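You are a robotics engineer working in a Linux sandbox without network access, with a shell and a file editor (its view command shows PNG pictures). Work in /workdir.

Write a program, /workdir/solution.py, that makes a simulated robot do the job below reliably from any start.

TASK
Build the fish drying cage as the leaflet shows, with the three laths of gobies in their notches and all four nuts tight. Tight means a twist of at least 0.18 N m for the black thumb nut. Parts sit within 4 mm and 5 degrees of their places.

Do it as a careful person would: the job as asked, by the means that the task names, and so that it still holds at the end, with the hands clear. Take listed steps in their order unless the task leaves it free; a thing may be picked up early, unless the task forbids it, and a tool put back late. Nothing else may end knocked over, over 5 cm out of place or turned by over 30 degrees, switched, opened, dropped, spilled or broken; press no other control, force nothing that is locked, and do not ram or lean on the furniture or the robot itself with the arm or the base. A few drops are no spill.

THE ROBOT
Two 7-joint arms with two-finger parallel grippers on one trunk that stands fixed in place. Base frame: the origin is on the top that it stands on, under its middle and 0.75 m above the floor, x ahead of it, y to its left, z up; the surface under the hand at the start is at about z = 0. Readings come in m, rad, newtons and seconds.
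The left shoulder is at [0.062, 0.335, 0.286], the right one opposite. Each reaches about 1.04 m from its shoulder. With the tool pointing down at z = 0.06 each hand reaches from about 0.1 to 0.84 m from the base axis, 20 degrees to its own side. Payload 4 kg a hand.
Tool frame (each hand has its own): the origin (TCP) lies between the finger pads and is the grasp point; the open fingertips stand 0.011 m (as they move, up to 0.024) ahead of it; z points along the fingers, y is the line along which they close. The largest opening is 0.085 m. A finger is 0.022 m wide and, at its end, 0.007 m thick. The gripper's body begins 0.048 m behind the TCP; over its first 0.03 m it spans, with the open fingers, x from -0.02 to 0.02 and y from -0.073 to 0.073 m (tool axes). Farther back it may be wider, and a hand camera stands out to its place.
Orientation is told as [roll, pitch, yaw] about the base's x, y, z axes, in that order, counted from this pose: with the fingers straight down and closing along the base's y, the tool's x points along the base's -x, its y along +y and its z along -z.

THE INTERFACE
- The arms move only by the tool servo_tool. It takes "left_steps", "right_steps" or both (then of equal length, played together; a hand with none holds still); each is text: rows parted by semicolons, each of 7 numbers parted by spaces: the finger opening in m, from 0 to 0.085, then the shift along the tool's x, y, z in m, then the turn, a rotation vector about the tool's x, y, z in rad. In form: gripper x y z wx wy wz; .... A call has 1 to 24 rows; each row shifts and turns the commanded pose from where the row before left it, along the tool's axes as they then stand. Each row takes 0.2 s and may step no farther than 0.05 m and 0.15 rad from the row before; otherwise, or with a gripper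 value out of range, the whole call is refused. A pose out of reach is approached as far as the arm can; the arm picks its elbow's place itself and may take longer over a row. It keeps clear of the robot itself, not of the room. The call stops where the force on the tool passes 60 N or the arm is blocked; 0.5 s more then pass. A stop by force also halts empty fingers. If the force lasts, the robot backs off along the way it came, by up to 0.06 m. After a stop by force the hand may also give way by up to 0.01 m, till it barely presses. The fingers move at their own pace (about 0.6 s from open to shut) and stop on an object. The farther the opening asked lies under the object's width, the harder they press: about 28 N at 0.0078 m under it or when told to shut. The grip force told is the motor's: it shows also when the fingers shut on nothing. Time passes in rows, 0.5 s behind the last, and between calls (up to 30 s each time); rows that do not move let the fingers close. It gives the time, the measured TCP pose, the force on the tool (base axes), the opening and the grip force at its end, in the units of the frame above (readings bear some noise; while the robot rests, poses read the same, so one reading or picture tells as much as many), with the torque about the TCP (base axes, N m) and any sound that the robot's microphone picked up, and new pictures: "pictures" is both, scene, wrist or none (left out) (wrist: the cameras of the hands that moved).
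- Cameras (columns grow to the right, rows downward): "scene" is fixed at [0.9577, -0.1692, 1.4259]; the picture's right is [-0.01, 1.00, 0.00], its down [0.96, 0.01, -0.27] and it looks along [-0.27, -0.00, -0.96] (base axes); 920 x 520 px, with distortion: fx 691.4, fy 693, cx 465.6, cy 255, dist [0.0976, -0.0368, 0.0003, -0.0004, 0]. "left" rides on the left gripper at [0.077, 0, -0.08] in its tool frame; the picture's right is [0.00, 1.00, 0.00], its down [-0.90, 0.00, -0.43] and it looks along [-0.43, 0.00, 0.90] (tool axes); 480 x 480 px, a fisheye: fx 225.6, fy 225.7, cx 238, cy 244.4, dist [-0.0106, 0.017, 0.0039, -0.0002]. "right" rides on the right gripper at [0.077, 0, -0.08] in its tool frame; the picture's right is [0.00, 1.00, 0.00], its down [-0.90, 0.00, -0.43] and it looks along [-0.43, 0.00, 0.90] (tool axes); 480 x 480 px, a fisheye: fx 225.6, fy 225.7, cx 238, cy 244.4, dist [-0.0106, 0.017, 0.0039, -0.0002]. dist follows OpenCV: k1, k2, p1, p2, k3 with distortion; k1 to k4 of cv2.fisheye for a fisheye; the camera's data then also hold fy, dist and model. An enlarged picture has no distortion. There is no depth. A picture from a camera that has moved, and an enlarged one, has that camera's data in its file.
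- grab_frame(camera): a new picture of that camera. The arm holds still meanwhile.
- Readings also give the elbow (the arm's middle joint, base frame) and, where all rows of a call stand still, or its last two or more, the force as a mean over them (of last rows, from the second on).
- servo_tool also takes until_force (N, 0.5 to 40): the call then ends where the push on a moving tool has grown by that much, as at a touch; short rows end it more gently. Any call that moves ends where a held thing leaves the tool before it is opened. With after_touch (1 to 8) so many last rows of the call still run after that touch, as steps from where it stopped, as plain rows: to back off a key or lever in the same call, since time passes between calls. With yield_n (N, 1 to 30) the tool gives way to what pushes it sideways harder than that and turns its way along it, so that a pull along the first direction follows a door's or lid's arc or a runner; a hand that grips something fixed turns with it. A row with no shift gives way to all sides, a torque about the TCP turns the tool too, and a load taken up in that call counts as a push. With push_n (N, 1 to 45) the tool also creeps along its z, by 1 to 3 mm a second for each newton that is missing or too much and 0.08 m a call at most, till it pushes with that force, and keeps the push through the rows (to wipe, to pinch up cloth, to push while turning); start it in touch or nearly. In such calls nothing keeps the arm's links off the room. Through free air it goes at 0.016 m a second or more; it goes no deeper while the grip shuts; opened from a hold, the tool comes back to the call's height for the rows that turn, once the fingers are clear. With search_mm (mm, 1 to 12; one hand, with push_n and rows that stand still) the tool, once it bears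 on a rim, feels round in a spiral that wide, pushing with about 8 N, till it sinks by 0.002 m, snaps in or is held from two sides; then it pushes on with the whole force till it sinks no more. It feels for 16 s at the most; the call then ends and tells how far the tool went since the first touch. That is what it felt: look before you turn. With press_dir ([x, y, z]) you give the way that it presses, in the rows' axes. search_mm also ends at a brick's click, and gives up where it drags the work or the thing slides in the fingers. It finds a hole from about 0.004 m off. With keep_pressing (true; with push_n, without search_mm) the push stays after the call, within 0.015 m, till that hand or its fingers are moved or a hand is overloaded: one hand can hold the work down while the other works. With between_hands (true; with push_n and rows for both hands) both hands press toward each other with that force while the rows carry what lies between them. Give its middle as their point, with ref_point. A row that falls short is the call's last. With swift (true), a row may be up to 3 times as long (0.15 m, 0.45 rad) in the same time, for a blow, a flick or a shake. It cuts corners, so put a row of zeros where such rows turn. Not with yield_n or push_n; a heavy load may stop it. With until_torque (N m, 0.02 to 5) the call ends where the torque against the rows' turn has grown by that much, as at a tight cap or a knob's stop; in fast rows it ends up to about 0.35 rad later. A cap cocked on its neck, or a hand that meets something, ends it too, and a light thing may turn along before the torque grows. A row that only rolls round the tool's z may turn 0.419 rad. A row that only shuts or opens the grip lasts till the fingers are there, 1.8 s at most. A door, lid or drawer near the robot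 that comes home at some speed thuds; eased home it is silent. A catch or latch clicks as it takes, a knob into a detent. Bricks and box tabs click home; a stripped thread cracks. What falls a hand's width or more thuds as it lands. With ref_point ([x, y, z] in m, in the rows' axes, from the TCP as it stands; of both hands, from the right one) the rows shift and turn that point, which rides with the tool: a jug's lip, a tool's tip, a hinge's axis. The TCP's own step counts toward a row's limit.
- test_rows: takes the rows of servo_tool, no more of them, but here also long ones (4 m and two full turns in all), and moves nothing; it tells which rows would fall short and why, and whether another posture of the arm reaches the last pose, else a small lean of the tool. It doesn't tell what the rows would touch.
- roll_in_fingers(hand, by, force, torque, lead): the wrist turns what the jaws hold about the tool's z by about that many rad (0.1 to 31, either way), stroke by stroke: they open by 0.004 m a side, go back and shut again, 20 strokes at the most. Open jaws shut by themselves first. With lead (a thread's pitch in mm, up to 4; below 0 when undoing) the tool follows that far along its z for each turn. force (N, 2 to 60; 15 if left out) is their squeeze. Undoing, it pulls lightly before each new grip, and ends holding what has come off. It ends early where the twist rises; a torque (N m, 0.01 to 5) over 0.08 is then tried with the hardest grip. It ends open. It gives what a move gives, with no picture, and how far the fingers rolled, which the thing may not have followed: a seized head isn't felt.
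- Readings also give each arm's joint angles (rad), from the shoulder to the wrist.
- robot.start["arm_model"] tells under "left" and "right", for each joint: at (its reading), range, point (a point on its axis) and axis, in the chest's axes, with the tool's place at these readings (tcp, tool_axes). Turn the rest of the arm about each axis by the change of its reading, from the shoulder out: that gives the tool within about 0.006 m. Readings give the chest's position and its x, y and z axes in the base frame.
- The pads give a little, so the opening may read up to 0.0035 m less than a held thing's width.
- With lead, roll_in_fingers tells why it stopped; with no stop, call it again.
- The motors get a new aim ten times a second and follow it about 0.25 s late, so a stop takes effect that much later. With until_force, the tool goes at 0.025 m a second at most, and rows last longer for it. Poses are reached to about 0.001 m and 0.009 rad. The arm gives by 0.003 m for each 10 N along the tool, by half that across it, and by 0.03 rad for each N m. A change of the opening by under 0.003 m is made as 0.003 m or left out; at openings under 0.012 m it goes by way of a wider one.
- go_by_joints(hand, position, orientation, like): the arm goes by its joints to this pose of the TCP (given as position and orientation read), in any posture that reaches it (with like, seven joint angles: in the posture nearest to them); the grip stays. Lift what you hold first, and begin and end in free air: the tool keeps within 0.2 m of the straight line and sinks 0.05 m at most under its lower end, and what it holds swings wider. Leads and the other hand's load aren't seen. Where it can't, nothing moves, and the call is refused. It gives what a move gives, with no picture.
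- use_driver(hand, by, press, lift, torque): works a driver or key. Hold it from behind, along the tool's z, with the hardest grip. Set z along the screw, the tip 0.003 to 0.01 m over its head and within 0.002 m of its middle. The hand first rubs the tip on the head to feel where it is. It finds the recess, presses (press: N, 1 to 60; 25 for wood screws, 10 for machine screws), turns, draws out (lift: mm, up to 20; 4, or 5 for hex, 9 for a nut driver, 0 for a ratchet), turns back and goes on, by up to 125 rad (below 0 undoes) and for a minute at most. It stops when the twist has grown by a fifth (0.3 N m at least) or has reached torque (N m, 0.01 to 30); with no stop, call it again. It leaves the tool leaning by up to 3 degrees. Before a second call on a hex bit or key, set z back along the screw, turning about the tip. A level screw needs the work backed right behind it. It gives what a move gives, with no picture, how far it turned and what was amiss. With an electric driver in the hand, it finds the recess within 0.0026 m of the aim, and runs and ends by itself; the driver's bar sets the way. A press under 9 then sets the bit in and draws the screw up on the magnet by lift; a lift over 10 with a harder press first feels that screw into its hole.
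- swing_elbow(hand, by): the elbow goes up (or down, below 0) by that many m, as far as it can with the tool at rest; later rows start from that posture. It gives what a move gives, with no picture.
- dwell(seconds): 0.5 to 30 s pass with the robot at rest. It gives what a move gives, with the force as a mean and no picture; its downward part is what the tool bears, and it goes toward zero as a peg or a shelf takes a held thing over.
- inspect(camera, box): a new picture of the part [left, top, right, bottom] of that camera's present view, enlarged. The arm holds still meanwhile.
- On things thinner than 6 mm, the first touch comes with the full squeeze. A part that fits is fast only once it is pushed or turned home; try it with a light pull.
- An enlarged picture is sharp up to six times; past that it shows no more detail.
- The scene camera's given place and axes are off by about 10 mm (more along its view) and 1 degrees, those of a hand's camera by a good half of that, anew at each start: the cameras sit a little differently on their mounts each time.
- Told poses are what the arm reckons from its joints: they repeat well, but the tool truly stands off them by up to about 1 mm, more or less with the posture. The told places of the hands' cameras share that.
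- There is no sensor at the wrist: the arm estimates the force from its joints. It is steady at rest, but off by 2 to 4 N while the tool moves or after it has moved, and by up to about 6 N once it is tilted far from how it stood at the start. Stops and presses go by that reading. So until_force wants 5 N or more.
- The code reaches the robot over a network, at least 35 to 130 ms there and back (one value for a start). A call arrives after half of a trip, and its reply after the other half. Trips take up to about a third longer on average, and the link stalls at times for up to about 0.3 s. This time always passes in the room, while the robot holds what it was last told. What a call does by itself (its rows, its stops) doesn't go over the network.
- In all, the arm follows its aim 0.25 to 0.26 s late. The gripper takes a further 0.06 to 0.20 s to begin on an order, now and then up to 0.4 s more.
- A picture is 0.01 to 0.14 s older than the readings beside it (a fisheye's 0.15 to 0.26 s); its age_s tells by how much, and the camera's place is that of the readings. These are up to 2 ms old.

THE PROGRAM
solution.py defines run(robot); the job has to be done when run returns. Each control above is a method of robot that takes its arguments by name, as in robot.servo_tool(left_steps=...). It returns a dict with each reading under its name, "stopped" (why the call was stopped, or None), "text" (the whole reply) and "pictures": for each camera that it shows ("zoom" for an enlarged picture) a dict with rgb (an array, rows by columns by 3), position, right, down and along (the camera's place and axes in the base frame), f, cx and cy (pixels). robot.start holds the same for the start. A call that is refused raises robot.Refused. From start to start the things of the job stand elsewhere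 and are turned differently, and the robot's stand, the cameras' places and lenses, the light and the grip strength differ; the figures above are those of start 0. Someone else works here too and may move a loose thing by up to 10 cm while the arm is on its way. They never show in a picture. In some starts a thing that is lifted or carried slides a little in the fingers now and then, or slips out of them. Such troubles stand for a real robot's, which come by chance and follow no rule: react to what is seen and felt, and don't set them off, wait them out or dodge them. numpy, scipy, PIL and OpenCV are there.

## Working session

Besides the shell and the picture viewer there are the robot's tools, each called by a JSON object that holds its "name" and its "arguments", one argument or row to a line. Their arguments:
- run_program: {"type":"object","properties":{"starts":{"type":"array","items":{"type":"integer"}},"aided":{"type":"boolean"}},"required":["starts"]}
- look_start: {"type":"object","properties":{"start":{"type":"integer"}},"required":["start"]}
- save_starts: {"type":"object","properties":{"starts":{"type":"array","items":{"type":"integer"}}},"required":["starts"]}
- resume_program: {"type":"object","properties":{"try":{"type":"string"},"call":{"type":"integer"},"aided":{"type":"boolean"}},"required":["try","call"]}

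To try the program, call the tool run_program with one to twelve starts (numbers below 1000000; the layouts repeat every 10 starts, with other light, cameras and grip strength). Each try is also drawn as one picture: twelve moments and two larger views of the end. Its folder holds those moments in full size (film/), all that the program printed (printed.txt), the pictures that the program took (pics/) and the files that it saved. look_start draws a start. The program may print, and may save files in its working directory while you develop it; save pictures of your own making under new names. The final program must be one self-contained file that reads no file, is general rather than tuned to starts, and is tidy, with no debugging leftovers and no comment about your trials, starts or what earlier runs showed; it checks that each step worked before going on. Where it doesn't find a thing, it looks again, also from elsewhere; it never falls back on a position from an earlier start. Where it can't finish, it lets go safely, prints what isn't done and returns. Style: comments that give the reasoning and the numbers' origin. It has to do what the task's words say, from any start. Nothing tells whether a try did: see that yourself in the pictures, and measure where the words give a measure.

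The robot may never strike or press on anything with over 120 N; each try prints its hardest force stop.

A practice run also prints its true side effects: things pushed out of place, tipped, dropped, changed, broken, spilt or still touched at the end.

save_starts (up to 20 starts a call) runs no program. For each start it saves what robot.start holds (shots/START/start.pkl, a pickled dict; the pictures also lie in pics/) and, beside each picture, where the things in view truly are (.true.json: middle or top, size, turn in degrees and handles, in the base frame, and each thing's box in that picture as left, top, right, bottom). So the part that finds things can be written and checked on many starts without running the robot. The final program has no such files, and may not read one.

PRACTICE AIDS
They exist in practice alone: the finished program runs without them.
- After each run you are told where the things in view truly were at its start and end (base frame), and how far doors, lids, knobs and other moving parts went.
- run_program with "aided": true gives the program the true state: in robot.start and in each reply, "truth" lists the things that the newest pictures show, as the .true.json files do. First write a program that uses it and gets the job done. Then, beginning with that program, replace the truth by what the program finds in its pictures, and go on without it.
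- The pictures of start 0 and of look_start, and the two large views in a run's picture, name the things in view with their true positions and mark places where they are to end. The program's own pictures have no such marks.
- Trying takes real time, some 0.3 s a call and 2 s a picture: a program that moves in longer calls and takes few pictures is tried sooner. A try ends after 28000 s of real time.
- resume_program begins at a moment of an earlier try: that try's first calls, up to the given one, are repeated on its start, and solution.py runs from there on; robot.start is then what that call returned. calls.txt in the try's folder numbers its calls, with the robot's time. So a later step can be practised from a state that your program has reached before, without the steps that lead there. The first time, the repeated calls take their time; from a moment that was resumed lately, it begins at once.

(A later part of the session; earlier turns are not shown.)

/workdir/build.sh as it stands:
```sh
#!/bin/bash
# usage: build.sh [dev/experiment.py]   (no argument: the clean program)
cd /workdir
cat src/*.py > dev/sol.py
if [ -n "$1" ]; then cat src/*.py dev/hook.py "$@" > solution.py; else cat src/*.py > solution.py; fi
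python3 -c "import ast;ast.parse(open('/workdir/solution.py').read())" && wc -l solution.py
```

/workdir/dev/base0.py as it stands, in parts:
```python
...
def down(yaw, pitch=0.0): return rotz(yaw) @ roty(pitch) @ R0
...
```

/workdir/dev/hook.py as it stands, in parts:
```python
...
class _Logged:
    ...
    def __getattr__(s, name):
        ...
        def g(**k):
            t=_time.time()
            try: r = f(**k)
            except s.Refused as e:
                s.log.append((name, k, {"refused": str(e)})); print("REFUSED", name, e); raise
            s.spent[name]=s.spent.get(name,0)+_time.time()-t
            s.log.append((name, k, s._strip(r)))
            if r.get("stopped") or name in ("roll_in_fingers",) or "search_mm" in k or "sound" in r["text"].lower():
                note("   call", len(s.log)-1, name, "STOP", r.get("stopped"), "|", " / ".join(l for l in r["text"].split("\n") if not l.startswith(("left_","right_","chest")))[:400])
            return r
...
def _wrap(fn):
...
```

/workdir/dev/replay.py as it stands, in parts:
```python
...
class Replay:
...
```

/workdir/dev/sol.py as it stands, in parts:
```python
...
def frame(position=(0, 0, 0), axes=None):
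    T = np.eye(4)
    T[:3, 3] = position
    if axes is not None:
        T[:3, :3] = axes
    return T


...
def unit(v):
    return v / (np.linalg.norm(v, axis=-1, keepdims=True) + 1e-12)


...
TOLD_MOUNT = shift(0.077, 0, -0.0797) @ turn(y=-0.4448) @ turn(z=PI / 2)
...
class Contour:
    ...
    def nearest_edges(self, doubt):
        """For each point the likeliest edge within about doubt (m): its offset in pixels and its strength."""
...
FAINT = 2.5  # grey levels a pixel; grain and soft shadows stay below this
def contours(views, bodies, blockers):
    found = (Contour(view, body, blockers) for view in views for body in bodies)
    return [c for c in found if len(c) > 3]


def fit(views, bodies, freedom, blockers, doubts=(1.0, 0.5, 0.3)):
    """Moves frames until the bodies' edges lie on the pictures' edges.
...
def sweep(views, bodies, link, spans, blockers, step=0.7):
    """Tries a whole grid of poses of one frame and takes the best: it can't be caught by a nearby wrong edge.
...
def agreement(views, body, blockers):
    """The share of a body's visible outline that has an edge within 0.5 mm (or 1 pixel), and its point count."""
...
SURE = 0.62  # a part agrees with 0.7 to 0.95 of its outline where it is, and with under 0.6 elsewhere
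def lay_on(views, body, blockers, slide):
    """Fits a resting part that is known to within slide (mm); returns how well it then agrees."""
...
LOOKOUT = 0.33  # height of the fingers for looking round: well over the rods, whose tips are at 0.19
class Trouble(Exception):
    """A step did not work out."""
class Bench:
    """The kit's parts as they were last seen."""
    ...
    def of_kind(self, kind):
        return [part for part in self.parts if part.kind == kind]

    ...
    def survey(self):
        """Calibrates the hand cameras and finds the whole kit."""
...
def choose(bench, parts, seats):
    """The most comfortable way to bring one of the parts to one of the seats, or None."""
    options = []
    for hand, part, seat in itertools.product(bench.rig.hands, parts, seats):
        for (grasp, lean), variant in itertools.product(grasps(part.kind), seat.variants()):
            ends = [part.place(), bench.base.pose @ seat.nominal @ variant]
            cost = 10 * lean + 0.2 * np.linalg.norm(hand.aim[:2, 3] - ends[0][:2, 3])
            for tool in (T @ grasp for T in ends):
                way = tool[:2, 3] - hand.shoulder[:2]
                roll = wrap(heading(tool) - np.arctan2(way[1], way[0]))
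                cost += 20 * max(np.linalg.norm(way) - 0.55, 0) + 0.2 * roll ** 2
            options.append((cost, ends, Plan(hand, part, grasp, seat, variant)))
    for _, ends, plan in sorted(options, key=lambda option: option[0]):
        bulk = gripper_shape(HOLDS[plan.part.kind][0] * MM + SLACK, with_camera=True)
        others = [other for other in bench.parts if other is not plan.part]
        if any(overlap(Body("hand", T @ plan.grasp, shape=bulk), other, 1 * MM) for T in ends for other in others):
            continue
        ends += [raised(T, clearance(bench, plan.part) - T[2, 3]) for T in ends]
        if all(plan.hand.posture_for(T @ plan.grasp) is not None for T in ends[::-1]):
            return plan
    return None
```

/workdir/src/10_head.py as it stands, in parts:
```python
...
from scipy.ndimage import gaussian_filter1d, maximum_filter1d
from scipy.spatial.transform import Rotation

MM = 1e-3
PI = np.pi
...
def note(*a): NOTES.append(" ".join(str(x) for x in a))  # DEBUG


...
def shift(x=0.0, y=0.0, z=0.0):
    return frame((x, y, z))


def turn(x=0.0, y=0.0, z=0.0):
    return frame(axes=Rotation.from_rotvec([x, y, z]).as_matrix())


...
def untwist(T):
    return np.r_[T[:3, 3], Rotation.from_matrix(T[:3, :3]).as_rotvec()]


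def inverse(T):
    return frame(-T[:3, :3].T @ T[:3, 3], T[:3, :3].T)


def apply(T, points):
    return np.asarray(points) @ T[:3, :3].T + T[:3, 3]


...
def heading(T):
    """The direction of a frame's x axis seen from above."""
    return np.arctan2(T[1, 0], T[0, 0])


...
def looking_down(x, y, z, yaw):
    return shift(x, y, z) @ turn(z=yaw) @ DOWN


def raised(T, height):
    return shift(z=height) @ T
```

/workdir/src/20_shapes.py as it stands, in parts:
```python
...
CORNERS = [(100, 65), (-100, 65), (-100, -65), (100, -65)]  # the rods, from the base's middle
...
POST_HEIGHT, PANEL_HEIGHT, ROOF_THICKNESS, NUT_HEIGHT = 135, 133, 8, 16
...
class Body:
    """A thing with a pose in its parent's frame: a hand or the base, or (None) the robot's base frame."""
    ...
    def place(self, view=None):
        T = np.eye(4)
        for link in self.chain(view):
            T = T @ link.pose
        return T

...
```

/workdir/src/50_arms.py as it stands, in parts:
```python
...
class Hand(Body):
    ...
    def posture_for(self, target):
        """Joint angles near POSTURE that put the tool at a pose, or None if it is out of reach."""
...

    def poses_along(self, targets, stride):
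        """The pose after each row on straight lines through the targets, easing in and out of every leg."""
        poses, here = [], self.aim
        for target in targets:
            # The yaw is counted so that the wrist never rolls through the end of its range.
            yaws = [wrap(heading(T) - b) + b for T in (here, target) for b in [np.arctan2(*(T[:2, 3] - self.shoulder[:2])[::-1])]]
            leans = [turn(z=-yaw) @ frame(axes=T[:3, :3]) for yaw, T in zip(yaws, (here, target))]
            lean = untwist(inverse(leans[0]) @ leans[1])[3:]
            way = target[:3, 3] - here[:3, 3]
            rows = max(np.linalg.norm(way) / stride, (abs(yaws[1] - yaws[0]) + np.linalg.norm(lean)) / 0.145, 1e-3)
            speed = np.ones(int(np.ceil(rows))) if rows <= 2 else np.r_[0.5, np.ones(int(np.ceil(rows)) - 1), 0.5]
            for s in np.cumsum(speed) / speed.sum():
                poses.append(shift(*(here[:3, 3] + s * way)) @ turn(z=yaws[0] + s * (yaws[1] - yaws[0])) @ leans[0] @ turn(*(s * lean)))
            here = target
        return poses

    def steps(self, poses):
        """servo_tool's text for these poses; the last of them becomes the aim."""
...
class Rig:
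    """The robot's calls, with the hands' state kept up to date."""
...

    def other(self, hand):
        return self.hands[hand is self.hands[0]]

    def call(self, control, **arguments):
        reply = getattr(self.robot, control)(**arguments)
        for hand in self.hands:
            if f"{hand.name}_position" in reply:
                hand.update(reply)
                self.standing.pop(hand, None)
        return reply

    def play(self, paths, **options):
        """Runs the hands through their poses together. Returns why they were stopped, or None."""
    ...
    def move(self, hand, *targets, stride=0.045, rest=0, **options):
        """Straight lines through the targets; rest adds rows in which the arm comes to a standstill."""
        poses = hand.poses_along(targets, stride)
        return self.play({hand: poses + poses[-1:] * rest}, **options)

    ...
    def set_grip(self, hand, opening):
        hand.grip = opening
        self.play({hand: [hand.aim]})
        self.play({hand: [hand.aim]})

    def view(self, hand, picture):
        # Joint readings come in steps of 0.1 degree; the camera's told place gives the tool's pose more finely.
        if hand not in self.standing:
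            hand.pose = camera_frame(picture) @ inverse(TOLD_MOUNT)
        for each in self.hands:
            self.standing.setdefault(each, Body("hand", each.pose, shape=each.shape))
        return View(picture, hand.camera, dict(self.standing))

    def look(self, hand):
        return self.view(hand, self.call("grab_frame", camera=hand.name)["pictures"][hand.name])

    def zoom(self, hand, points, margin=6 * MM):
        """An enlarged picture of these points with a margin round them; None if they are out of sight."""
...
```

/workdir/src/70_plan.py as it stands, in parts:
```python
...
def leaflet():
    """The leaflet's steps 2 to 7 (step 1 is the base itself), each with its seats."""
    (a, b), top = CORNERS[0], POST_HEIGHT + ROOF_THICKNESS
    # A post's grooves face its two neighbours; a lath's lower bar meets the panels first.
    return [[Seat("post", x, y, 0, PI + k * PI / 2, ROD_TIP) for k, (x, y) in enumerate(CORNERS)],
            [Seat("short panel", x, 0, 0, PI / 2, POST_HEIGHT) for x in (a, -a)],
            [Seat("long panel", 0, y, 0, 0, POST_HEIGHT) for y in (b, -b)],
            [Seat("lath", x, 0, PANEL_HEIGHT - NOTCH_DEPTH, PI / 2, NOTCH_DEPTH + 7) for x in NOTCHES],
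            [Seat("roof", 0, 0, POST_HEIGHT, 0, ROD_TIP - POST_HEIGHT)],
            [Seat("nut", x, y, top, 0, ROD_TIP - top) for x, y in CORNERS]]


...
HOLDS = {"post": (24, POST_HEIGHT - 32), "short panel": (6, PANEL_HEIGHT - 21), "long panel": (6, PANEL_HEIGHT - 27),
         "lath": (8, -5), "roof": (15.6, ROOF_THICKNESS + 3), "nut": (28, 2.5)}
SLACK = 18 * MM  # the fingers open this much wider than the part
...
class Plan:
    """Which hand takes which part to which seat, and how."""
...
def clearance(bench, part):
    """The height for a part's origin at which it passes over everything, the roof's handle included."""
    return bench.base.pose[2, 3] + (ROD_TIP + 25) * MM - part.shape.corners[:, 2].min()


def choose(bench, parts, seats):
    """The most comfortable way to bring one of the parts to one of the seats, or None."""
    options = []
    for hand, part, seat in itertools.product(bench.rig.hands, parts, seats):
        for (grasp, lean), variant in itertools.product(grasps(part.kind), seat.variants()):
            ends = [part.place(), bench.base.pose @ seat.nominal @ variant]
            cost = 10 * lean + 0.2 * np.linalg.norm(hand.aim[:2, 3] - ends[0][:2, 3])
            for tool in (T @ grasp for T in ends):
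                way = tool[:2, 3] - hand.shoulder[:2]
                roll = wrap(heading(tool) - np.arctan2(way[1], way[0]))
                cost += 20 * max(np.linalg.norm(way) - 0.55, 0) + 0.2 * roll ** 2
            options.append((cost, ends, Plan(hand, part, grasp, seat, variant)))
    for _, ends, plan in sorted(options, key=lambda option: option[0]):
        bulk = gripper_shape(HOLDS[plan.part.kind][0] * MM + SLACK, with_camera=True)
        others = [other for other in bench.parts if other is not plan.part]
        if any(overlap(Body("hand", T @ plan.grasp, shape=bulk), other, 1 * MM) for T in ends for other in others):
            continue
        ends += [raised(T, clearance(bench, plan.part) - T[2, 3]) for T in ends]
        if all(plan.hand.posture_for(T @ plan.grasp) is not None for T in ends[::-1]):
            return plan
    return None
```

```bash
cd /workdir && python3 - <<'EOF'
p='/workdir/src/70_plan.py'
s=open(p).read()
s=s.replace('''    options = []
    for hand, part, seat in itertools.product(bench.rig.hands, parts, seats):''','''    options, least = [], np.full((len(parts), len(seats)), np.inf)
    for hand, (i, part), (j, seat) in itertools.product(bench.rig.hands, enumerate(parts), enumerate(seats)):''')
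s=s.replace('''            options.append((cost, ends, Plan(hand, part, grasp, seat, variant)))
    for _, ends, plan in sorted(options, key=lambda option: option[0]):''','''            options.append(((i, j), cost, ends, Plan(hand, part, grasp, seat, variant)))
            least[i, j] = min(least[i, j], cost)
    # Parts and seats are paired as a whole, lest the last part be left with a seat that no hand can bring it to.
    pairs = set(zip(*linear_sum_assignment(least)))
    for _, _, ends, plan in sorted(options, key=lambda option: (option[0] not in pairs, option[1])):''')
open(p,'w').write(s)
p='/workdir/src/10_head.py'
s=open(p).read()
s=s.replace("from scipy.spatial","from scipy.optimize import linear_sum_assignment\nfrom scipy.spatial")
open(p,'w').write(s)
EOF
cat > src/80_job.py <<'EOF'


# ---------------------------------------------------------------- the job

# The spots of a part that are worth an enlarged picture (mm, in its own frame).
MARKS = {"post": [(0, 0, 0), (0, 0, POST_HEIGHT)], "nut": [(0, 0, NUT_HEIGHT)], "lath": [(64, 0, 8), (-64, 0, 8)],
         "short panel": [(x, 0, z) for x in (50, -50) for z in (0, PANEL_HEIGHT)],
         "long panel": [(x, 0, PANEL_HEIGHT) for x in (80, -80)], "roof": [(x, y, ROOF_THICKNESS) for x, y in CORNERS]}
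EMPTY_CLEARANCE = 0.25  # the TCP's height at which empty fingers pass over everything


class Job:
    def __init__(self, robot):
        self.rig = Rig(robot)
        self.bench = Bench(self.rig)
        self.steps = leaflet()

    # ---- moving and looking

    def travel(self, hand, target, height=EMPTY_CLEARANCE, rest=2):
        """Up to a safe height, across, and down."""
        ends = [raised(T, max(height - T[2, 3], 0)) for T in (hand.aim, target)]
        stopped = self.rig.move(hand, *ends, target, rest=rest)
        if stopped:
            raise Trouble(f"the {hand.name} hand was stopped: {stopped}")

    def park(self, hand):
        pose = looking_down(0.42, hand.side * 0.58, LOOKOUT, PI)
        if np.linalg.norm(hand.aim[:3, 3] - pose[:3, 3]) > 0.01:
            self.travel(hand, pose, rest=0)

    def observe(self, hand, part, close=True):
        """The hand camera's picture, and enlargements of the part's marks on the camera's side."""
        views = [self.rig.look(hand)]
        for mark in apply(part.place(), np.array(MARKS[part.kind]) * MM) if close else ():
            if apply(inverse(hand.pose), mark)[0] > -0.03:
                views.append(self.rig.zoom(hand, mark, 24 * MM))
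        return [view for view in views if view]

    # ---- picking

    def pick(self, plan):
        rig, bench, hand, part = self.rig, self.bench, plan.hand, plan.part
        width = HOLDS[part.kind][0] * MM
        hand.grip = width + SLACK
        self.travel(hand, raised(part.place() @ plan.grasp, 0.05))
        views = self.observe(hand, part)
        before = part.pose
        share = lay_on(views, part, bench.bodies(), 2.5)
        note(rig.count(), "pick", part.kind, hand.name, "share %.2f" % share, "moved", untwist(inverse(before) @ part.pose) * 1e3, part.pose[:3, 3] * 1e3)  # DEBUG
        self.show(views, [part], "pick")  # DEBUG
        if share < SURE:
            raise Trouble(f"the {part.kind} is not where it was")
        # A leaning panel is taken half upright, which leaves it free on both sides in its stand.
        tilt = untwist(turn(z=-heading(part.pose)) @ part.pose)[3:5]
        goal = part.pose @ turn(*(-tilt / 2)) @ plan.grasp
        stopped = rig.move(hand, goal @ shift(z=-0.035)) or rig.move(hand, goal, stride=0.006, rest=2, until_force=10)
        if stopped:
            raise Trouble(f"the fingers met something on the way to the {part.kind}: {stopped}")
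        rig.look(hand)
        note("   off", untwist(inverse(goal) @ hand.pose) * 1e3, hand.force)  # DEBUG
        rig.set_grip(hand, 0)
        note("   opening", round(hand.opening * 1e3, 1), hand.squeeze, hand.force, hand.moment * 100)  # DEBUG
        if not width - 4 * MM < hand.opening < width + 1.5 * MM:
            raise Trouble(f"the fingers did not close on the {part.kind}")
        # The pads centre and square the part; along them it stays as it stood.
        x, _, z, _, pivot, _ = untwist(inverse(hand.pose) @ part.pose @ plan.grasp)
        plan.pads = Body("pads", shift(x, 0, z) @ turn(y=pivot), hand)
        part.parent, part.pose = plan.pads, inverse(plan.grasp)
        if rig.move(hand, hand.aim @ shift(z=-0.035) if "panel" in part.kind else raised(hand.aim, 0.035), stride=0.015):
            raise Trouble(f"the {part.kind} did not come up")

    # ---- fitting

    def supports(self, seat):
        """The bodies that a seat is made of: the base's rods, two posts' grooves or two panels' notches."""
        kind = {"short panel": "post", "long panel": "post", "lath": "long panel"}.get(seat.kind)
        others = [other for step in self.steps for other in step if other.kind == kind]
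        return sorted(others, key=lambda other: np.linalg.norm(other.nominal[:2, 3] - seat.nominal[:2, 3]))[:2]

    def seat_pose(self, plan):
        """Where the part has to go, as the parts that take it really stand within their play."""
        base, seat = self.bench.base.pose, plan.seat
        shifts = []
        for support in self.supports(seat):
            along = apply(inverse(seat.nominal), support.nominal[:3, 3])[0]
            mouth = apply(seat.nominal, (along, 0, seat.entry))
            found = inverse(base @ seat.nominal) @ support.part.place() @ inverse(support.nominal @ support.variant)
            shifts.append(np.r_[along, apply(found, mouth)[:2] - (along, 0)])
        if not shifts:
            return base @ seat.nominal @ plan.variant
        (a, xa, ya), (b, xb, yb) = shifts
        return base @ seat.nominal @ shift((xa + xb) / 2, (ya + yb) / 2) @ turn(z=(ya - yb) / (a - b)) @ plan.variant

    def measure_hold(self, plan, views):
        """Where the part sits in the fingers: it can slide along the pads and pivot between them."""
        bodies = self.bench.bodies()
        sweep(views, [plan.part], plan.pads, (2.5, 0, 2.5, 0, 30, 0), bodies, step=0.6)
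        fit(views, [plan.part], {plan.pads: (1.5, 0.5, 1.5, 4, 15, 4)}, bodies, (1, 0.7, 0.5, 0.3))
        return agreement(views, plan.part, bodies)[0]

    def measure_seat(self, plan, views):
        bench = self.bench
        bodies = [support.part for support in self.supports(plan.seat)] or [bench.base]
        fit(views, bodies, {body: (0.4, 0.4, 0.1, 0.1, 0.1, 0.5) for body in bodies}, bench.bodies(), (0.7, 0.5, 0.3))

    def put(self, plan):
        rig, bench, hand, part, seat = self.rig, self.bench, plan.hand, plan.part, plan.seat

        def tool_for(height):
            return raised(self.seat_pose(plan), height) @ inverse(plan.pads.pose @ part.pose)

        gap = 6 * MM
        self.travel(hand, tool_for(seat.entry + gap), tool_for(0)[2, 3] - self.seat_pose(plan)[2, 3] + clearance(bench, part))
        views = self.observe(hand, part)
        before, was = plan.pads.pose, self.seat_pose(plan)
        share = self.measure_hold(plan, views)
        self.measure_seat(plan, views)
        note(rig.count(), "hover", "share %.2f" % share, "pads", untwist(before) * 1e3, "->", untwist(plan.pads.pose) * 1e3, "seat", untwist(inverse(was) @ self.seat_pose(plan)) * 1e3, hand.force)  # DEBUG
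        self.show(views, bench.parts, "hover")  # DEBUG
        for attempt in range(6):
            for _ in range(3):
                miss = untwist(inverse(raised(self.seat_pose(plan), seat.entry + gap)) @ part.place())
                note("   miss", miss * 1e3)  # DEBUG
                if np.linalg.norm(miss[:2]) < 0.5 * MM and np.abs(miss[3:]).max() < 0.004:
                    break
                rig.move(hand, tool_for(seat.entry + gap) @ inverse(hand.pose) @ hand.aim, rest=2)
                rig.look(hand)
            over = hand.aim
            stopped = rig.move(hand, raised(over, -gap - min(8 * MM, seat.entry - 3 * MM)), stride=0.002, rest=2, until_force=6)
            views = self.observe(hand, part)
            before = plan.pads.pose
            share = self.measure_hold(plan, views)
            miss = untwist(inverse(raised(self.seat_pose(plan), seat.entry)) @ part.place())
            note(rig.count(), "   peck", stopped, "share %.2f" % share, "slid", untwist(inverse(before) @ plan.pads.pose) * 1e3, "at", miss * 1e3, hand.force, hand.moment * 100)  # DEBUG
            self.show(views, bench.parts, "peck")  # DEBUG
            if part.kind == "nut" or not stopped and miss[2] < -4 * MM:
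                break
            rig.move(hand, over, rest=2)
            rig.look(hand)
        else:
            raise Trouble(f"the {part.kind} does not go in")
        if part.kind == "nut":
            self.tighten(plan)
        else:
            rest = part.place()[2, 3] - self.seat_pose(plan)[2, 3]
            stopped = rig.move(hand, raised(hand.aim, 8 * MM - rest), until_force=12) if rest > 12 * MM else None
            note("   down", stopped, hand.force)  # DEBUG
            rest = part.place()[2, 3] - self.seat_pose(plan)[2, 3]
            stopped = rig.move(hand, raised(hand.aim, -2.5 * MM - rest), stride=0.002, until_force=6)
            note("   home", stopped, untwist(inverse(self.seat_pose(plan)) @ part.place()) * 1e3, hand.force)  # DEBUG
        rig.set_grip(hand, HOLDS[part.kind][0] * MM + SLACK)
        part.parent, part.pose = None, self.seat_pose(plan)
        seat.part, seat.variant = part, plan.variant
        rig.move(hand, raised(hand.aim, 0.065), stride=0.03, rest=2)
        views = self.observe(hand, part)
        share = lay_on(views, part, bench.bodies(), 1.5)
        note(rig.count(), "   placed share %.2f" % share, untwist(inverse(bench.base.pose @ seat.nominal @ plan.variant) @ part.pose) * 1e3)  # DEBUG
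        self.show(views, bench.parts, "placed")  # DEBUG

    def tighten(self, plan):
        hand = plan.hand
        for _ in range(5):
            reply = self.rig.call("roll_in_fingers", hand=hand.name, by=31, torque=0.3, lead=1.0)
            note("   roll", hand.pose[:3, 3] * 1e3, hand.force)  # DEBUG
            hand.aim = hand.pose
            if reply["stopped"]:
                break

    def build(self):
        self.bench.survey()
        for part in self.bench.parts: note(part.kind, part.pose[:3, 3] * 1e3, round(np.degrees(heading(part.pose)), 1))  # DEBUG
        for hand in self.rig.hands: note(hand.name, untwist(inverse(TOLD_MOUNT) @ hand.camera.pose) * 1e3)  # DEBUG
        for seats in self.steps[:STEPS]:
            while not all(seat.part for seat in seats):
                loose = [part for part in self.bench.of_kind(seats[0].kind) if all(seat.part is not part for seat in seats)]
                plan = choose(self.bench, loose, [seat for seat in seats if not seat.part])
                if plan is None:
                    raise Trouble(f"no hand can bring a {seats[0].kind} to its place")
                self.park(self.rig.other(plan.hand))
                self.pick(plan)
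                self.put(plan)
        for hand in self.rig.hands:
            self.park(hand)

    def show(self, views, bodies, label):  # DEBUG
        SHOW(self, views, bodies, label)  # DEBUG


STEPS = 6  # DEBUG
def SHOW(*a): pass  # DEBUG
EOF
python3 - <<'EOF'
p='/workdir/src/50_arms.py'
s=open(p).read()
s=s.replace('''    def other(self, hand):''','''    def count(self):  # DEBUG
        return "#%d" % (len(self.robot.log) - 1 if not hasattr(self.robot, "stop") else self.robot.i)  # DEBUG

    def other(self, hand):''')
open(p,'w').write(s)
p='/workdir/dev/hook.py'
s=open(p).read()
s+='''def _draw(view, bodies, blockers, up=1.25):
    im = cv2.resize(view.rgb.astype(np.uint8), None, fx=up, fy=up, interpolation=cv2.INTER_CUBIC)
    for c in contours([view], bodies, blockers):
        off, st = c.nearest_edges(0.3e-3); ok = (np.abs(off) < np.maximum(1, 0.5e-3 * c.scale)) & (st > FAINT)
        for u, cr, o in zip(c.pixels, c.crease, ok):
            cv2.circle(im, tuple(int(a) for a in np.round(((u + .5) * up - .5) * 16)), 13, ((0, 255, 0) if not cr else (0, 200, 255)) if o else (255, 0, 0), -1, cv2.LINE_AA, 4)
    return im
def SHOW(job, views, bodies, label):
    im = np.hstack([_draw(v, bodies, job.bench.bodies()) for v in views[:4]])
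    cv2.imwrite("v%04d_%s.jpg" % (int(job.rig.count()[1:]), label), im[..., ::-1], [cv2.IMWRITE_JPEG_QUALITY, 88])
'''
open(p,'w').write(s)
EOF
cat > dev/exp_job.py <<'EOF'
STEPS = 6
run=_wrap(lambda robot: Job(robot).build())
EOF
sed -i 's/STEPS = 6/STEPS = 1/' dev/exp_job.py
./build.sh dev/exp_job.py; cd dev; python3 t6.py | grep -c right; python3 t6.py | grep "NO PLAN"
```

```text
1193 solution.py
19
NO PLAN post
NO PLAN nut
```

{"name": "run_program", "arguments": {
  "starts": [0,1]
}}

```text
start 0: the program ran to its end; ended at 67 s after 25 calls; force stops 0; side effects: none; picture: runs/009_start0/film.png
truly, at the start (base frame, m): grooved post middle [0.608, -0.28, 0.076], turned 90.0 degrees; grooved post middle [0.608, -0.21, 0.076], turned 180.0 degrees; grooved post middle [0.608, -0.14, 0.076], turned 90.0 degrees; grooved post middle [0.608, -0.07, 0.076], turned 180.0 degrees; long gauze panel middle [0.423, -0.465, 0.074], turned 90.0 degrees; long gauze panel middle [0.498, -0.465, 0.074], turned 90.0 degrees; short gauze panel middle [0.572, -0.445, 0.075], turned 90.0 degrees; short gauze panel middle [0.647, -0.445, 0.075], turned 90.0 degrees; lath of gobies middle [0.675, 0.11, 0.07], turned 180.0 degrees; lath of gobies middle [0.63, 0.11, 0.07], turned 180.0 degrees; lath of gobies middle [0.585, 0.11, 0.07], turned 180.0 degrees; cage roof middle [0.46, 0.11, 0.025], turned 90.0 degrees; black thumb nut middle [0.67, -0.28, 0.016], turned 90.0 degrees; black thumb nut middle [0.67, -0.21, 0.016], turned 90.0 degrees; black thumb nut middle [0.67, -0.14, 0.016], turned 90.0 degrees; black thumb nut middle [0.67, -0.07, 0.016], turned 90.0 degrees
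truly, at the end (base frame, m): grooved post middle [0.608, -0.28, 0.076], turned 90.0 degrees; grooved post middle [0.608, -0.21, 0.076], turned 180.0 degrees; grooved post middle [0.608, -0.14, 0.076], turned 90.0 degrees; grooved post middle [0.608, -0.07, 0.076], turned 180.0 degrees; long gauze panel middle [0.423, -0.465, 0.074], turned 90.0 degrees; long gauze panel middle [0.498, -0.465, 0.074], turned 90.0 degrees; short gauze panel middle [0.572, -0.445, 0.075], turned 90.0 degrees; short gauze panel middle [0.647, -0.445, 0.075], turned 90.0 degrees; lath of gobies middle [0.675, 0.11, 0.07], turned 180.0 degrees; lath of gobies middle [0.63, 0.11, 0.07], turned 180.0 degrees; lath of gobies middle [0.585, 0.11, 0.07], turned 180.0 degrees; cage roof middle [0.46, 0.11, 0.025], turned 90.0 degrees; black thumb nut middle [0.67, -0.28, 0.016], turned 90.0 degrees; black thumb nut middle [0.67, -0.21, 0.016], turned 90.0 degrees; black thumb nut middle [0.67, -0.14, 0.016], turned 90.0 degrees; black thumb nut middle [0.67, -0.07, 0.016], turned 90.0 degrees
Traceback (most recent call last):
  File "solution.py", line 1176, in run
    try: fn(L)
         ~~^^^
  File "solution.py", line 1193, in <lambda>
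    run=_wrap(lambda robot: Job(robot).build())
                            ~~~~~~~~~~~~~~~~^^
  File "solution.py", line 1137, in build
    self.pick(plan)
    ~~~~~~~~~^^^^^^
  File "solution.py", line 1006, in pick
    note(rig.count(), "pick", part.kind, hand.name, "share %.2f" % share, "moved", untwist(inverse(before) @ part.pose) * 1e3, part.pose[:3, 3] * 1e3)  # DEBUG
         ~~~~~~~~~^^
  File "solution.py", line 732, in count
    return "#%d" % (len(self.robot.log) - 1 if not hasattr(self.robot, "stop") else self.robot.i)  # DEBUG
           ~~~~~~^~~~~~~~~~~~~~~~~~~~~~~~~~~~~~~~~~~~~~~~~~~~~~~~~~~~~~~~~~~~~~~~~~~~~~~~~~~~~~~~
TypeError: %d format: a real number is required, not function

real s 78 cpu 27 {'servo_tool': 29, 'go_by_joints': 10, 'grab_frame': 8, 'inspect': 3} calls 26

start 1: the program ran to its end; ended at 68 s after 25 calls; force stops 0; side effects: none; picture: runs/009_start1/film.png
truly, at the start (base frame, m): grooved post middle [0.608, -0.08, 0.076], turned 90.0 degrees; grooved post middle [0.608, -0.01, 0.076], turned 180.0 degrees; grooved post middle [0.608, 0.06, 0.076], turned 90.0 degrees; grooved post middle [0.608, 0.13, 0.076], turned 180.0 degrees; long gauze panel middle [0.424, -0.265, 0.074], turned 90.0 degrees; long gauze panel middle [0.499, -0.265, 0.074], turned 90.0 degrees; short gauze panel middle [0.572, -0.245, 0.075], turned 90.0 degrees; short gauze panel middle [0.647, -0.245, 0.075], turned 90.0 degrees; lath of gobies middle [0.675, 0.31, 0.07], turned 180.0 degrees; lath of gobies middle [0.63, 0.31, 0.07], turned 180.0 degrees; lath of gobies middle [0.585, 0.31, 0.07], turned 180.0 degrees; cage roof middle [0.46, 0.31, 0.025], turned 90.0 degrees; black thumb nut middle [0.67, -0.08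, 0.016], turned 90.0 degrees; black thumb nut middle [0.67, -0.01, 0.016], turned 90.0 degrees; black thumb nut middle [0.67, 0.06, 0.016], turned 90.0 degrees; black thumb nut middle [0.67, 0.13, 0.016], turned 90.0 degrees
truly, at the end (base frame, m): grooved post middle [0.608, -0.08, 0.076], turned 90.0 degrees; grooved post middle [0.608, -0.01, 0.076], turned 180.0 degrees; grooved post middle [0.608, 0.06, 0.076], turned 90.0 degrees; grooved post middle [0.608, 0.13, 0.076], turned 180.0 degrees; long gauze panel middle [0.424, -0.265, 0.074], turned 90.0 degrees; long gauze panel middle [0.499, -0.265, 0.074], turned 90.0 degrees; short gauze panel middle [0.572, -0.245, 0.075], turned 90.0 degrees; short gauze panel middle [0.647, -0.245, 0.075], turned 90.0 degrees; lath of gobies middle [0.675, 0.31, 0.07], turned 180.0 degrees; lath of gobies middle [0.63, 0.31, 0.07], turned 180.0 degrees; lath of gobies middle [0.585, 0.31, 0.07], turned 180.0 degrees; cage roof middle [0.46, 0.31, 0.025], turned 90.0 degrees; black thumb nut middle [0.67, -0.08, 0.016], turned 90.0 degrees; black thumb nut middle [0.67, -0.01, 0.016], turned 90.0 degrees; black thumb nut middle [0.67, 0.06, 0.016], turned 90.0 degrees; black thumb nut middle [0.67, 0.13, 0.016], turned 90.0 degrees
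Traceback (most recent call last):
  File "solution.py", line 1176, in run
    try: fn(L)
         ~~^^^
  File "solution.py", line 1193, in <lambda>
    run=_wrap(lambda robot: Job(robot).build())
                            ~~~~~~~~~~~~~~~~^^
  File "solution.py", line 1137, in build
    self.pick(plan)
    ~~~~~~~~~^^^^^^
  File "solution.py", line 1006, in pick
    note(rig.count(), "pick", part.kind, hand.name, "share %.2f" % share, "moved", untwist(inverse(before) @ part.pose) * 1e3, part.pose[:3, 3] * 1e3)  # DEBUG
         ~~~~~~~~~^^
  File "solution.py", line 732, in count
    return "#%d" % (len(self.robot.log) - 1 if not hasattr(self.robot, "stop") else self.robot.i)  # DEBUG
           ~~~~~~^~~~~~~~~~~~~~~~~~~~~~~~~~~~~~~~~~~~~~~~~~~~~~~~~~~~~~~~~~~~~~~~~~~~~~~~~~~~~~~~
TypeError: %d format: a real number is required, not function

real s 78 cpu 29 {'servo_tool': 27, 'go_by_joints': 11, 'grab_frame': 8, 'inspect': 4} calls 26
```

```bash
cd /workdir && sed -i 's/return "#%d" % (len(self.robot.log) - 1 if not hasattr(self.robot, "stop") else self.robot.i)  # DEBUG/return "#%d" % self.robot.__dict__.get("i", len(self.robot.log) - 1)  # DEBUG/' src/50_arms.py && ./build.sh dev/exp_job.py; cat runs/009_start1/notes.txt | grep -v "^      "; cd dev; python3 t6.py | grep -A12 "^1 post"|head -5; cat > /tmp/k.py <<'EOF'
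from replay import *
import sol as S
np.set_printoptions(precision=2,suppress=True,linewidth=170)
rig=S.Rig(Replay("008_start1"))
print(rig.hands[0].limits.T)
for h in rig.hands:
  for x,y in((.608,-.01),(.408,.125)):
    for yaw in (90,180,270):
        print(h.name,x,y,yaw,[h.posture_for(S.looking_down(x,y,z,np.radians(yaw))) for z in (.14,.34)])
EOF
PYTHONPATH=. python3 /tmp/k.py
```

```text
1193 solution.py
base [472.6  25.5  26.8] 90.0
roof [459.2 310.8   7.3] 90.2
long panel [ 419.5 -265.2    6.9] 90.0
long panel [ 495.  -264.9    6.9] 90.1
lath [629.8 311.3 113.6] 90.1
lath [675.  312.1 113.2] 90.0
lath [584.6 310.4 114. ] 90.1
short panel [ 645.2 -244.7    7.2] 90.0
short panel [ 570.8 -244.9    7.1] 89.9
post [608.  130.7   6.8] -179.8
post [608.2 -79.6   7.4] 89.9
post [608.2  -9.6   6.9] 179.7
post [608.1  60.4   7. ] 90.5
nut [670.  -79.5   6.3] -0.0
nut [669.9  -9.3   7. ] 0.0
nut [670.   60.6   6.5] -0.0
nut [669.5 130.9   7.9] 0.0
left [ 5.6 -0.7 -1.7 -0.3  0.1 -3.7]
right [ 6.3 -0.8 -5.4 -5.9 -2.7  0.8]
1 post left [0.61 0.13 0.14] 0 [-0.  0.] -> [0.54 0.12 0.15] 0 [-0.  0.] 0.0 [ 0.41  0.51  0.01  1.08 -0.    1.55 -0.4 ]
1 post right [ 0.61 -0.08  0.14] 0 [-0.  0.] -> [ 0.54 -0.07  0.15] 0 [-0.  0.] 0.0 [ 0.49  0.57  0.01  0.98 -0.01  1.6  -0.48]
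1 post left [0.61 0.06 0.14] 0 [-0.  0.] -> [ 0.41 -0.07  0.15] -90 [0. 0.] 0.0 [ 0.86  0.55  0.01  1.01 -0.    1.58  0.72]
NO PLAN post
1 short panel right [ 0.57 -0.24  0.14] 90 [-0. -0.] -> [ 0.47 -0.07  0.16] 0 [-0.  0.] 0.0 [ 0.55  0.42  0.    1.2  -0.    1.53 -0.55]Traceback (most recent call last):
  File "/tmp/k.py", line 1, in <module>
    from replay import *
  File "/workdir/dev/replay.py", line 2, in <module>
    import sys, pickle, importlib, cv2, numpy as np, glob
ModuleNotFoundError: No module named 'cv2'
```

```bash
cd /workdir/dev; echo $PYTHONPATH; cp /tmp/k.py k.py; python3 k.py
```

```text
[[-3.05 -2.2  -3.05  0.03 -3.05 -2.04 -3.05]
 [ 3.05  2.2   3.05  2.53  3.05  2.04  3.05]]
left 0.608 -0.01 90 [array([ 0.56,  0.95,  0.01,  0.89, -0.01,  1.31,  1.02]), None]
left 0.608 -0.01 180 [array([ 0.56,  0.95,  0.01,  0.89, -0.01,  1.31, -0.55]), None]
left 0.608 -0.01 270 [array([ 0.56,  0.95,  0.01,  0.89, -0.01,  1.31, -2.12]), None]
left 0.408 0.125 90 [array([ 0.52,  0.43, -0.01,  1.9 ,  0.  ,  0.81,  1.04]), array([ 0.53,  0.22, -0.  ,  1.5 ,  0.  ,  1.42,  1.04])]
left 0.408 0.125 180 [array([ 0.52,  0.43, -0.01,  1.9 ,  0.  ,  0.81, -0.53]), array([ 0.53,  0.22, -0.  ,  1.5 ,  0.  ,  1.42, -0.53])]
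left 0.408 0.125 270 [array([ 0.52,  0.43, -0.01,  1.9 ,  0.  ,  0.81, -2.1 ]), array([ 0.53,  0.22, -0.  ,  1.5 ,  0.  ,  1.42, -2.1 ])]
right 0.608 -0.01 90 [array([ 0.53,  0.92,  0.01,  0.95, -0.01,  1.27, -2.09]), None]
right 0.608 -0.01 180 [array([ 0.53,  0.92,  0.01,  0.95, -0.01,  1.27, -0.52]), None]
right 0.608 -0.01 270 [array([ 0.53,  0.92,  0.01,  0.95, -0.01,  1.27,  1.05]), None]
right 0.408 0.125 90 [array([ 0.92,  0.76,  0.01,  1.27, -0.01,  1.11, -2.48]), array([ 0.92,  0.67,  0.01,  0.8 , -0.01,  1.68, -2.48])]
right 0.408 0.125 180 [array([ 0.92,  0.76,  0.01,  1.27, -0.01,  1.11, -0.91]), array([ 0.92,  0.67,  0.01,  0.8 , -0.01,  1.68, -0.91])]
right 0.408 0.125 270 [array([ 0.92,  0.76,  0.01,  1.27, -0.01,  1.11,  0.66]), array([ 0.92,  0.67,  0.01,  0.8 , -0.01,  1.68,  0.66])]
```

```bash
cd /workdir && python3 - <<'EOF'
p='/workdir/src/50_arms.py'
s=open(p).read()
s=s.replace('''    def poses_along(self''','''    def within_reach(self, target):
        """The pose, with the fingers leaning outward as little as the arm needs to get there; or None."""
        out = unit(target[:2, 3] - self.shoulder[:2])
        for lean in (0, 0.1, 0.2, 0.3, 0.45):
            pose = frame(target[:3, 3], turn(lean * out[1], -lean * out[0])[:3, :3] @ target[:3, :3])
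            if self.posture_for(pose) is not None:
                return pose
        return None

    def poses_along(self''')
open(p,'w').write(s)
p='/workdir/src/70_plan.py'
s=open(p).read()
s=s.replace('''        ends += [raised(T, clearance(bench, plan.part) - T[2, 3]) for T in ends]
        if all(plan.hand.posture_for(T @ plan.grasp) is not None for T in ends[::-1]):
''','''        ends += [raised(ends[0], 0.04), raised(ends[1], clearance(bench, plan.part) - ends[1][2, 3])]
        if all(plan.hand.posture_for(T @ plan.grasp) is not None for T in ends[::-1]):
''')
open(p,'w').write(s)
p='/workdir/src/80_job.py'
s=open(p).read()
s=s.replace('''        stopped = self.rig.move(hand, *ends, target, rest=rest)
''','''        ends = [hand.within_reach(T) for T in ends]
        if any(T is None for T in ends):
            raise Trouble(f"the way is out of the {hand.name} hand's reach")
        stopped = self.rig.move(hand, *ends, target, rest=rest)
''')
open(p,'w').write(s)
EOF
./build.sh dev/exp_job.py; cd dev; python3 t6.py | grep -E "^1 (post|nut)|NO"; python3 - <<'EOF'
from replay import *
import sol as S
np.set_printoptions(precision=2,suppress=True,linewidth=170)
rig=S.Rig(Replay("008_start1"))
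h=rig.hands[1]
for z in (.034,.08,.14,.2,.25,.3,.34):
    r=0.5
    while h.posture_for(S.looking_down(.062+r*.87,-.335+r*.493,z,np.pi)) is not None: r+=.005
    print(z,round(r,3))
EOF
```

```text
1205 solution.py
1 post left [0.61 0.13 0.14] 0 [-0.  0.] -> [0.54 0.12 0.15] 0 [-0.  0.] 0.0 [ 0.41  0.51  0.01  1.08 -0.    1.55 -0.4 ]
1 post right [ 0.61 -0.08  0.14] 0 [-0.  0.] -> [ 0.54 -0.07  0.15] 0 [-0.  0.] 0.0 [ 0.49  0.57  0.01  0.98 -0.01  1.6  -0.48]
1 post left [0.61 0.06 0.14] 0 [-0.  0.] -> [ 0.41 -0.07  0.15] -90 [0. 0.] 0.0 [ 0.86  0.55  0.01  1.01 -0.    1.58  0.72]
1 post left [ 0.61 -0.01  0.14] -90 [0. 0.] -> [0.41 0.13 0.15] 0 [-0.  0.] 0.0 [ 0.53  0.22 -0.    1.5   0.    1.42 -0.53]
1 nut left [0.67 0.13 0.03] 0 [-0.  0.] -> [0.54 0.12 0.2 ] -45 [-0.  0.] 0.1 [ 0.4   0.55  0.    1.33 -0.    1.26  0.38]
1 nut right [ 0.67 -0.08  0.03] 45 [-0. -0.] -> [ 0.54 -0.07  0.2 ] 45 [-0. -0.] 0.1 [ 0.49  0.6   0.01  1.24 -0.    1.3   0.3 ]
1 nut left [0.67 0.06 0.03] -45 [-0.  0.] -> [0.41 0.13 0.2 ] -45 [-0.  0.] 0.0 [ 0.52  0.3  -0.01  1.74  0.    1.11  0.25]
1 nut right [ 0.67 -0.01  0.03] 45 [-0. -0.] -> [ 0.41 -0.07  0.2 ] 45 [-0. -0.] 0.0 [ 0.63  0.36 -0.    1.65  0.    1.13  0.15]
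0.034 0.73
0.08 0.725
0.14 0.71
0.2 0.695
0.25 0.675
0.3 0.655
0.34 0.635
```

{"name": "run_program", "arguments": {
  "starts": [0,1],
  "aided": true
}}

```text
start 0: the program ran to its end; ended at 197 s after 142 calls; force stops 0; side effects: none; picture: runs/010_start0/film.png
truly, at the start (base frame, m): grooved post middle [0.608, -0.28, 0.076], turned 90.0 degrees; grooved post middle [0.608, -0.21, 0.076], turned 180.0 degrees; grooved post middle [0.608, -0.14, 0.076], turned 90.0 degrees; grooved post middle [0.608, -0.07, 0.076], turned 180.0 degrees; long gauze panel middle [0.423, -0.465, 0.074], turned 90.0 degrees; long gauze panel middle [0.498, -0.465, 0.074], turned 90.0 degrees; short gauze panel middle [0.572, -0.445, 0.075], turned 90.0 degrees; short gauze panel middle [0.647, -0.445, 0.075], turned 90.0 degrees; lath of gobies middle [0.675, 0.11, 0.07], turned 180.0 degrees; lath of gobies middle [0.63, 0.11, 0.07], turned 180.0 degrees; lath of gobies middle [0.585, 0.11, 0.07], turned 180.0 degrees; cage roof middle [0.46, 0.11, 0.025], turned 90.0 degrees; black thumb nut middle [0.67, -0.28, 0.016], turned 90.0 degrees; black thumb nut middle [0.67, -0.21, 0.016], turned 90.0 degrees; black thumb nut middle [0.67, -0.14, 0.016], turned 90.0 degrees; black thumb nut middle [0.67, -0.07, 0.016], turned 90.0 degrees
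truly, at the end (base frame, m): grooved post middle [0.538, -0.275, 0.096], turned 90.0 degrees; grooved post middle [0.408, -0.075, 0.096], turned -90.0 degrees; grooved post middle [0.408, -0.276, 0.096], turned 0.0 degrees; grooved post middle [0.539, -0.076, 0.096], turned 180.0 degrees; long gauze panel middle [0.425, -0.465, 0.074], turned 90.0 degrees; long gauze panel middle [0.5, -0.465, 0.074], turned 90.0 degrees; short gauze panel middle [0.572, -0.445, 0.075], turned 90.0 degrees; short gauze panel middle [0.647, -0.445, 0.075], turned 90.0 degrees; lath of gobies middle [0.675, 0.11, 0.07], turned 180.0 degrees; lath of gobies middle [0.63, 0.11, 0.07], turned 180.0 degrees; lath of gobies middle [0.585, 0.11, 0.07], turned 180.0 degrees; cage roof middle [0.46, 0.11, 0.025], turned 90.0 degrees; black thumb nut middle [0.67, -0.28, 0.016], turned 90.0 degrees; black thumb nut middle [0.67, -0.21, 0.016], turned 90.0 degrees; black thumb nut middle [0.67, -0.14, 0.016], turned 90.0 degrees; black thumb nut middle [0.67, -0.07, 0.016], turned 90.0 degrees
real s 251 cpu 35 {'servo_tool': 158, 'go_by_joints': 9, 'grab_frame': 30, 'inspect': 20} calls 143

start 1: the program ran to its end; ended at 191 s after 122 calls; force stops 0; side effects: none; picture: runs/010_start1/film.png
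truly, at the start (base frame, m): grooved post middle [0.608, -0.08, 0.076], turned 90.0 degrees; grooved post middle [0.608, -0.01, 0.076], turned 180.0 degrees; grooved post middle [0.608, 0.06, 0.076], turned 90.0 degrees; grooved post middle [0.608, 0.13, 0.076], turned 180.0 degrees; long gauze panel middle [0.424, -0.265, 0.074], turned 90.0 degrees; long gauze panel middle [0.499, -0.265, 0.074], turned 90.0 degrees; short gauze panel middle [0.572, -0.245, 0.075], turned 90.0 degrees; short gauze panel middle [0.647, -0.245, 0.075], turned 90.0 degrees; lath of gobies middle [0.675, 0.31, 0.07], turned 180.0 degrees; lath of gobies middle [0.63, 0.31, 0.07], turned 180.0 degrees; lath of gobies middle [0.585, 0.31, 0.07], turned 180.0 degrees; cage roof middle [0.46, 0.31, 0.025], turned 90.0 degrees; black thumb nut middle [0.67, -0.08, 0.016], turned 90.0 degrees; black thumb nut middle [0.67, -0.01, 0.016], turned 90.0 degrees; black thumb nut middle [0.67, 0.06, 0.016], turned 90.0 degrees; black thumb nut middle [0.67, 0.13, 0.016], turned 90.0 degrees
truly, at the end (base frame, m): grooved post middle [0.538, -0.074, 0.096], turned 91.0 degrees; grooved post middle [0.632, 0.06, 0.021], turned -179.0 degrees; grooved post middle [0.408, -0.075, 0.096], turned 0.0 degrees; grooved post middle [0.538, 0.126, 0.096], turned -180.0 degrees; long gauze panel middle [0.425, -0.265, 0.074], turned 90.0 degrees; long gauze panel middle [0.5, -0.265, 0.074], turned 90.0 degrees; short gauze panel middle [0.572, -0.245, 0.075], turned 90.0 degrees; short gauze panel middle [0.647, -0.245, 0.075], turned 90.0 degrees; lath of gobies middle [0.675, 0.31, 0.07], turned 180.0 degrees; lath of gobies middle [0.63, 0.31, 0.07], turned 180.0 degrees; lath of gobies middle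 [0.585, 0.31, 0.07], turned 180.0 degrees; cage roof middle [0.46, 0.31, 0.025], turned 90.0 degrees; black thumb nut middle [0.67, -0.08, 0.016], turned 90.0 degrees; black thumb nut middle [0.685, -0.012, 0.016], turned 59.0 degrees; black thumb nut middle [0.673, 0.059, 0.016], turned 91.0 degrees; black thumb nut middle [0.67, 0.13, 0.016], turned 90.0 degrees
Traceback (most recent call last):
  File "solution.py", line 1188, in run
    try: fn(L)
         ~~^^^
  File "solution.py", line 1205, in <lambda>
    run=_wrap(lambda robot: Job(robot).build())
                            ~~~~~~~~~~~~~~~~^^
  File "solution.py", line 1150, in build
    self.put(plan)
    ~~~~~~~~^^^^^^
  File "solution.py", line 1082, in put
    self.travel(hand, tool_for(seat.entry + gap), tool_for(0)[2, 3] - self.seat_pose(plan)[2, 3] + clearance(bench, part))
    ~~~~~~~~~~~^^^^^^^^^^^^^^^^^^^^^^^^^^^^^^^^^^^^^^^^^^^^^^^^^^^^^^^^^^^^^^^^^^^^^^^^^^^^^^^^^^^^^^^^^^^^^^^^^^^^^^^^^^^
  File "solution.py", line 993, in travel
    raise Trouble(f"the {hand.name} hand was stopped: {stopped}")
<run_path>.Trouble: the left hand was stopped: stopped in row 8 (left hand): the held thing left the tool; the commanded pose is now the measured one

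real s 233 cpu 35 {'servo_tool': 143, 'go_by_joints': 11, 'grab_frame': 27, 'inspect': 19} calls 123
```

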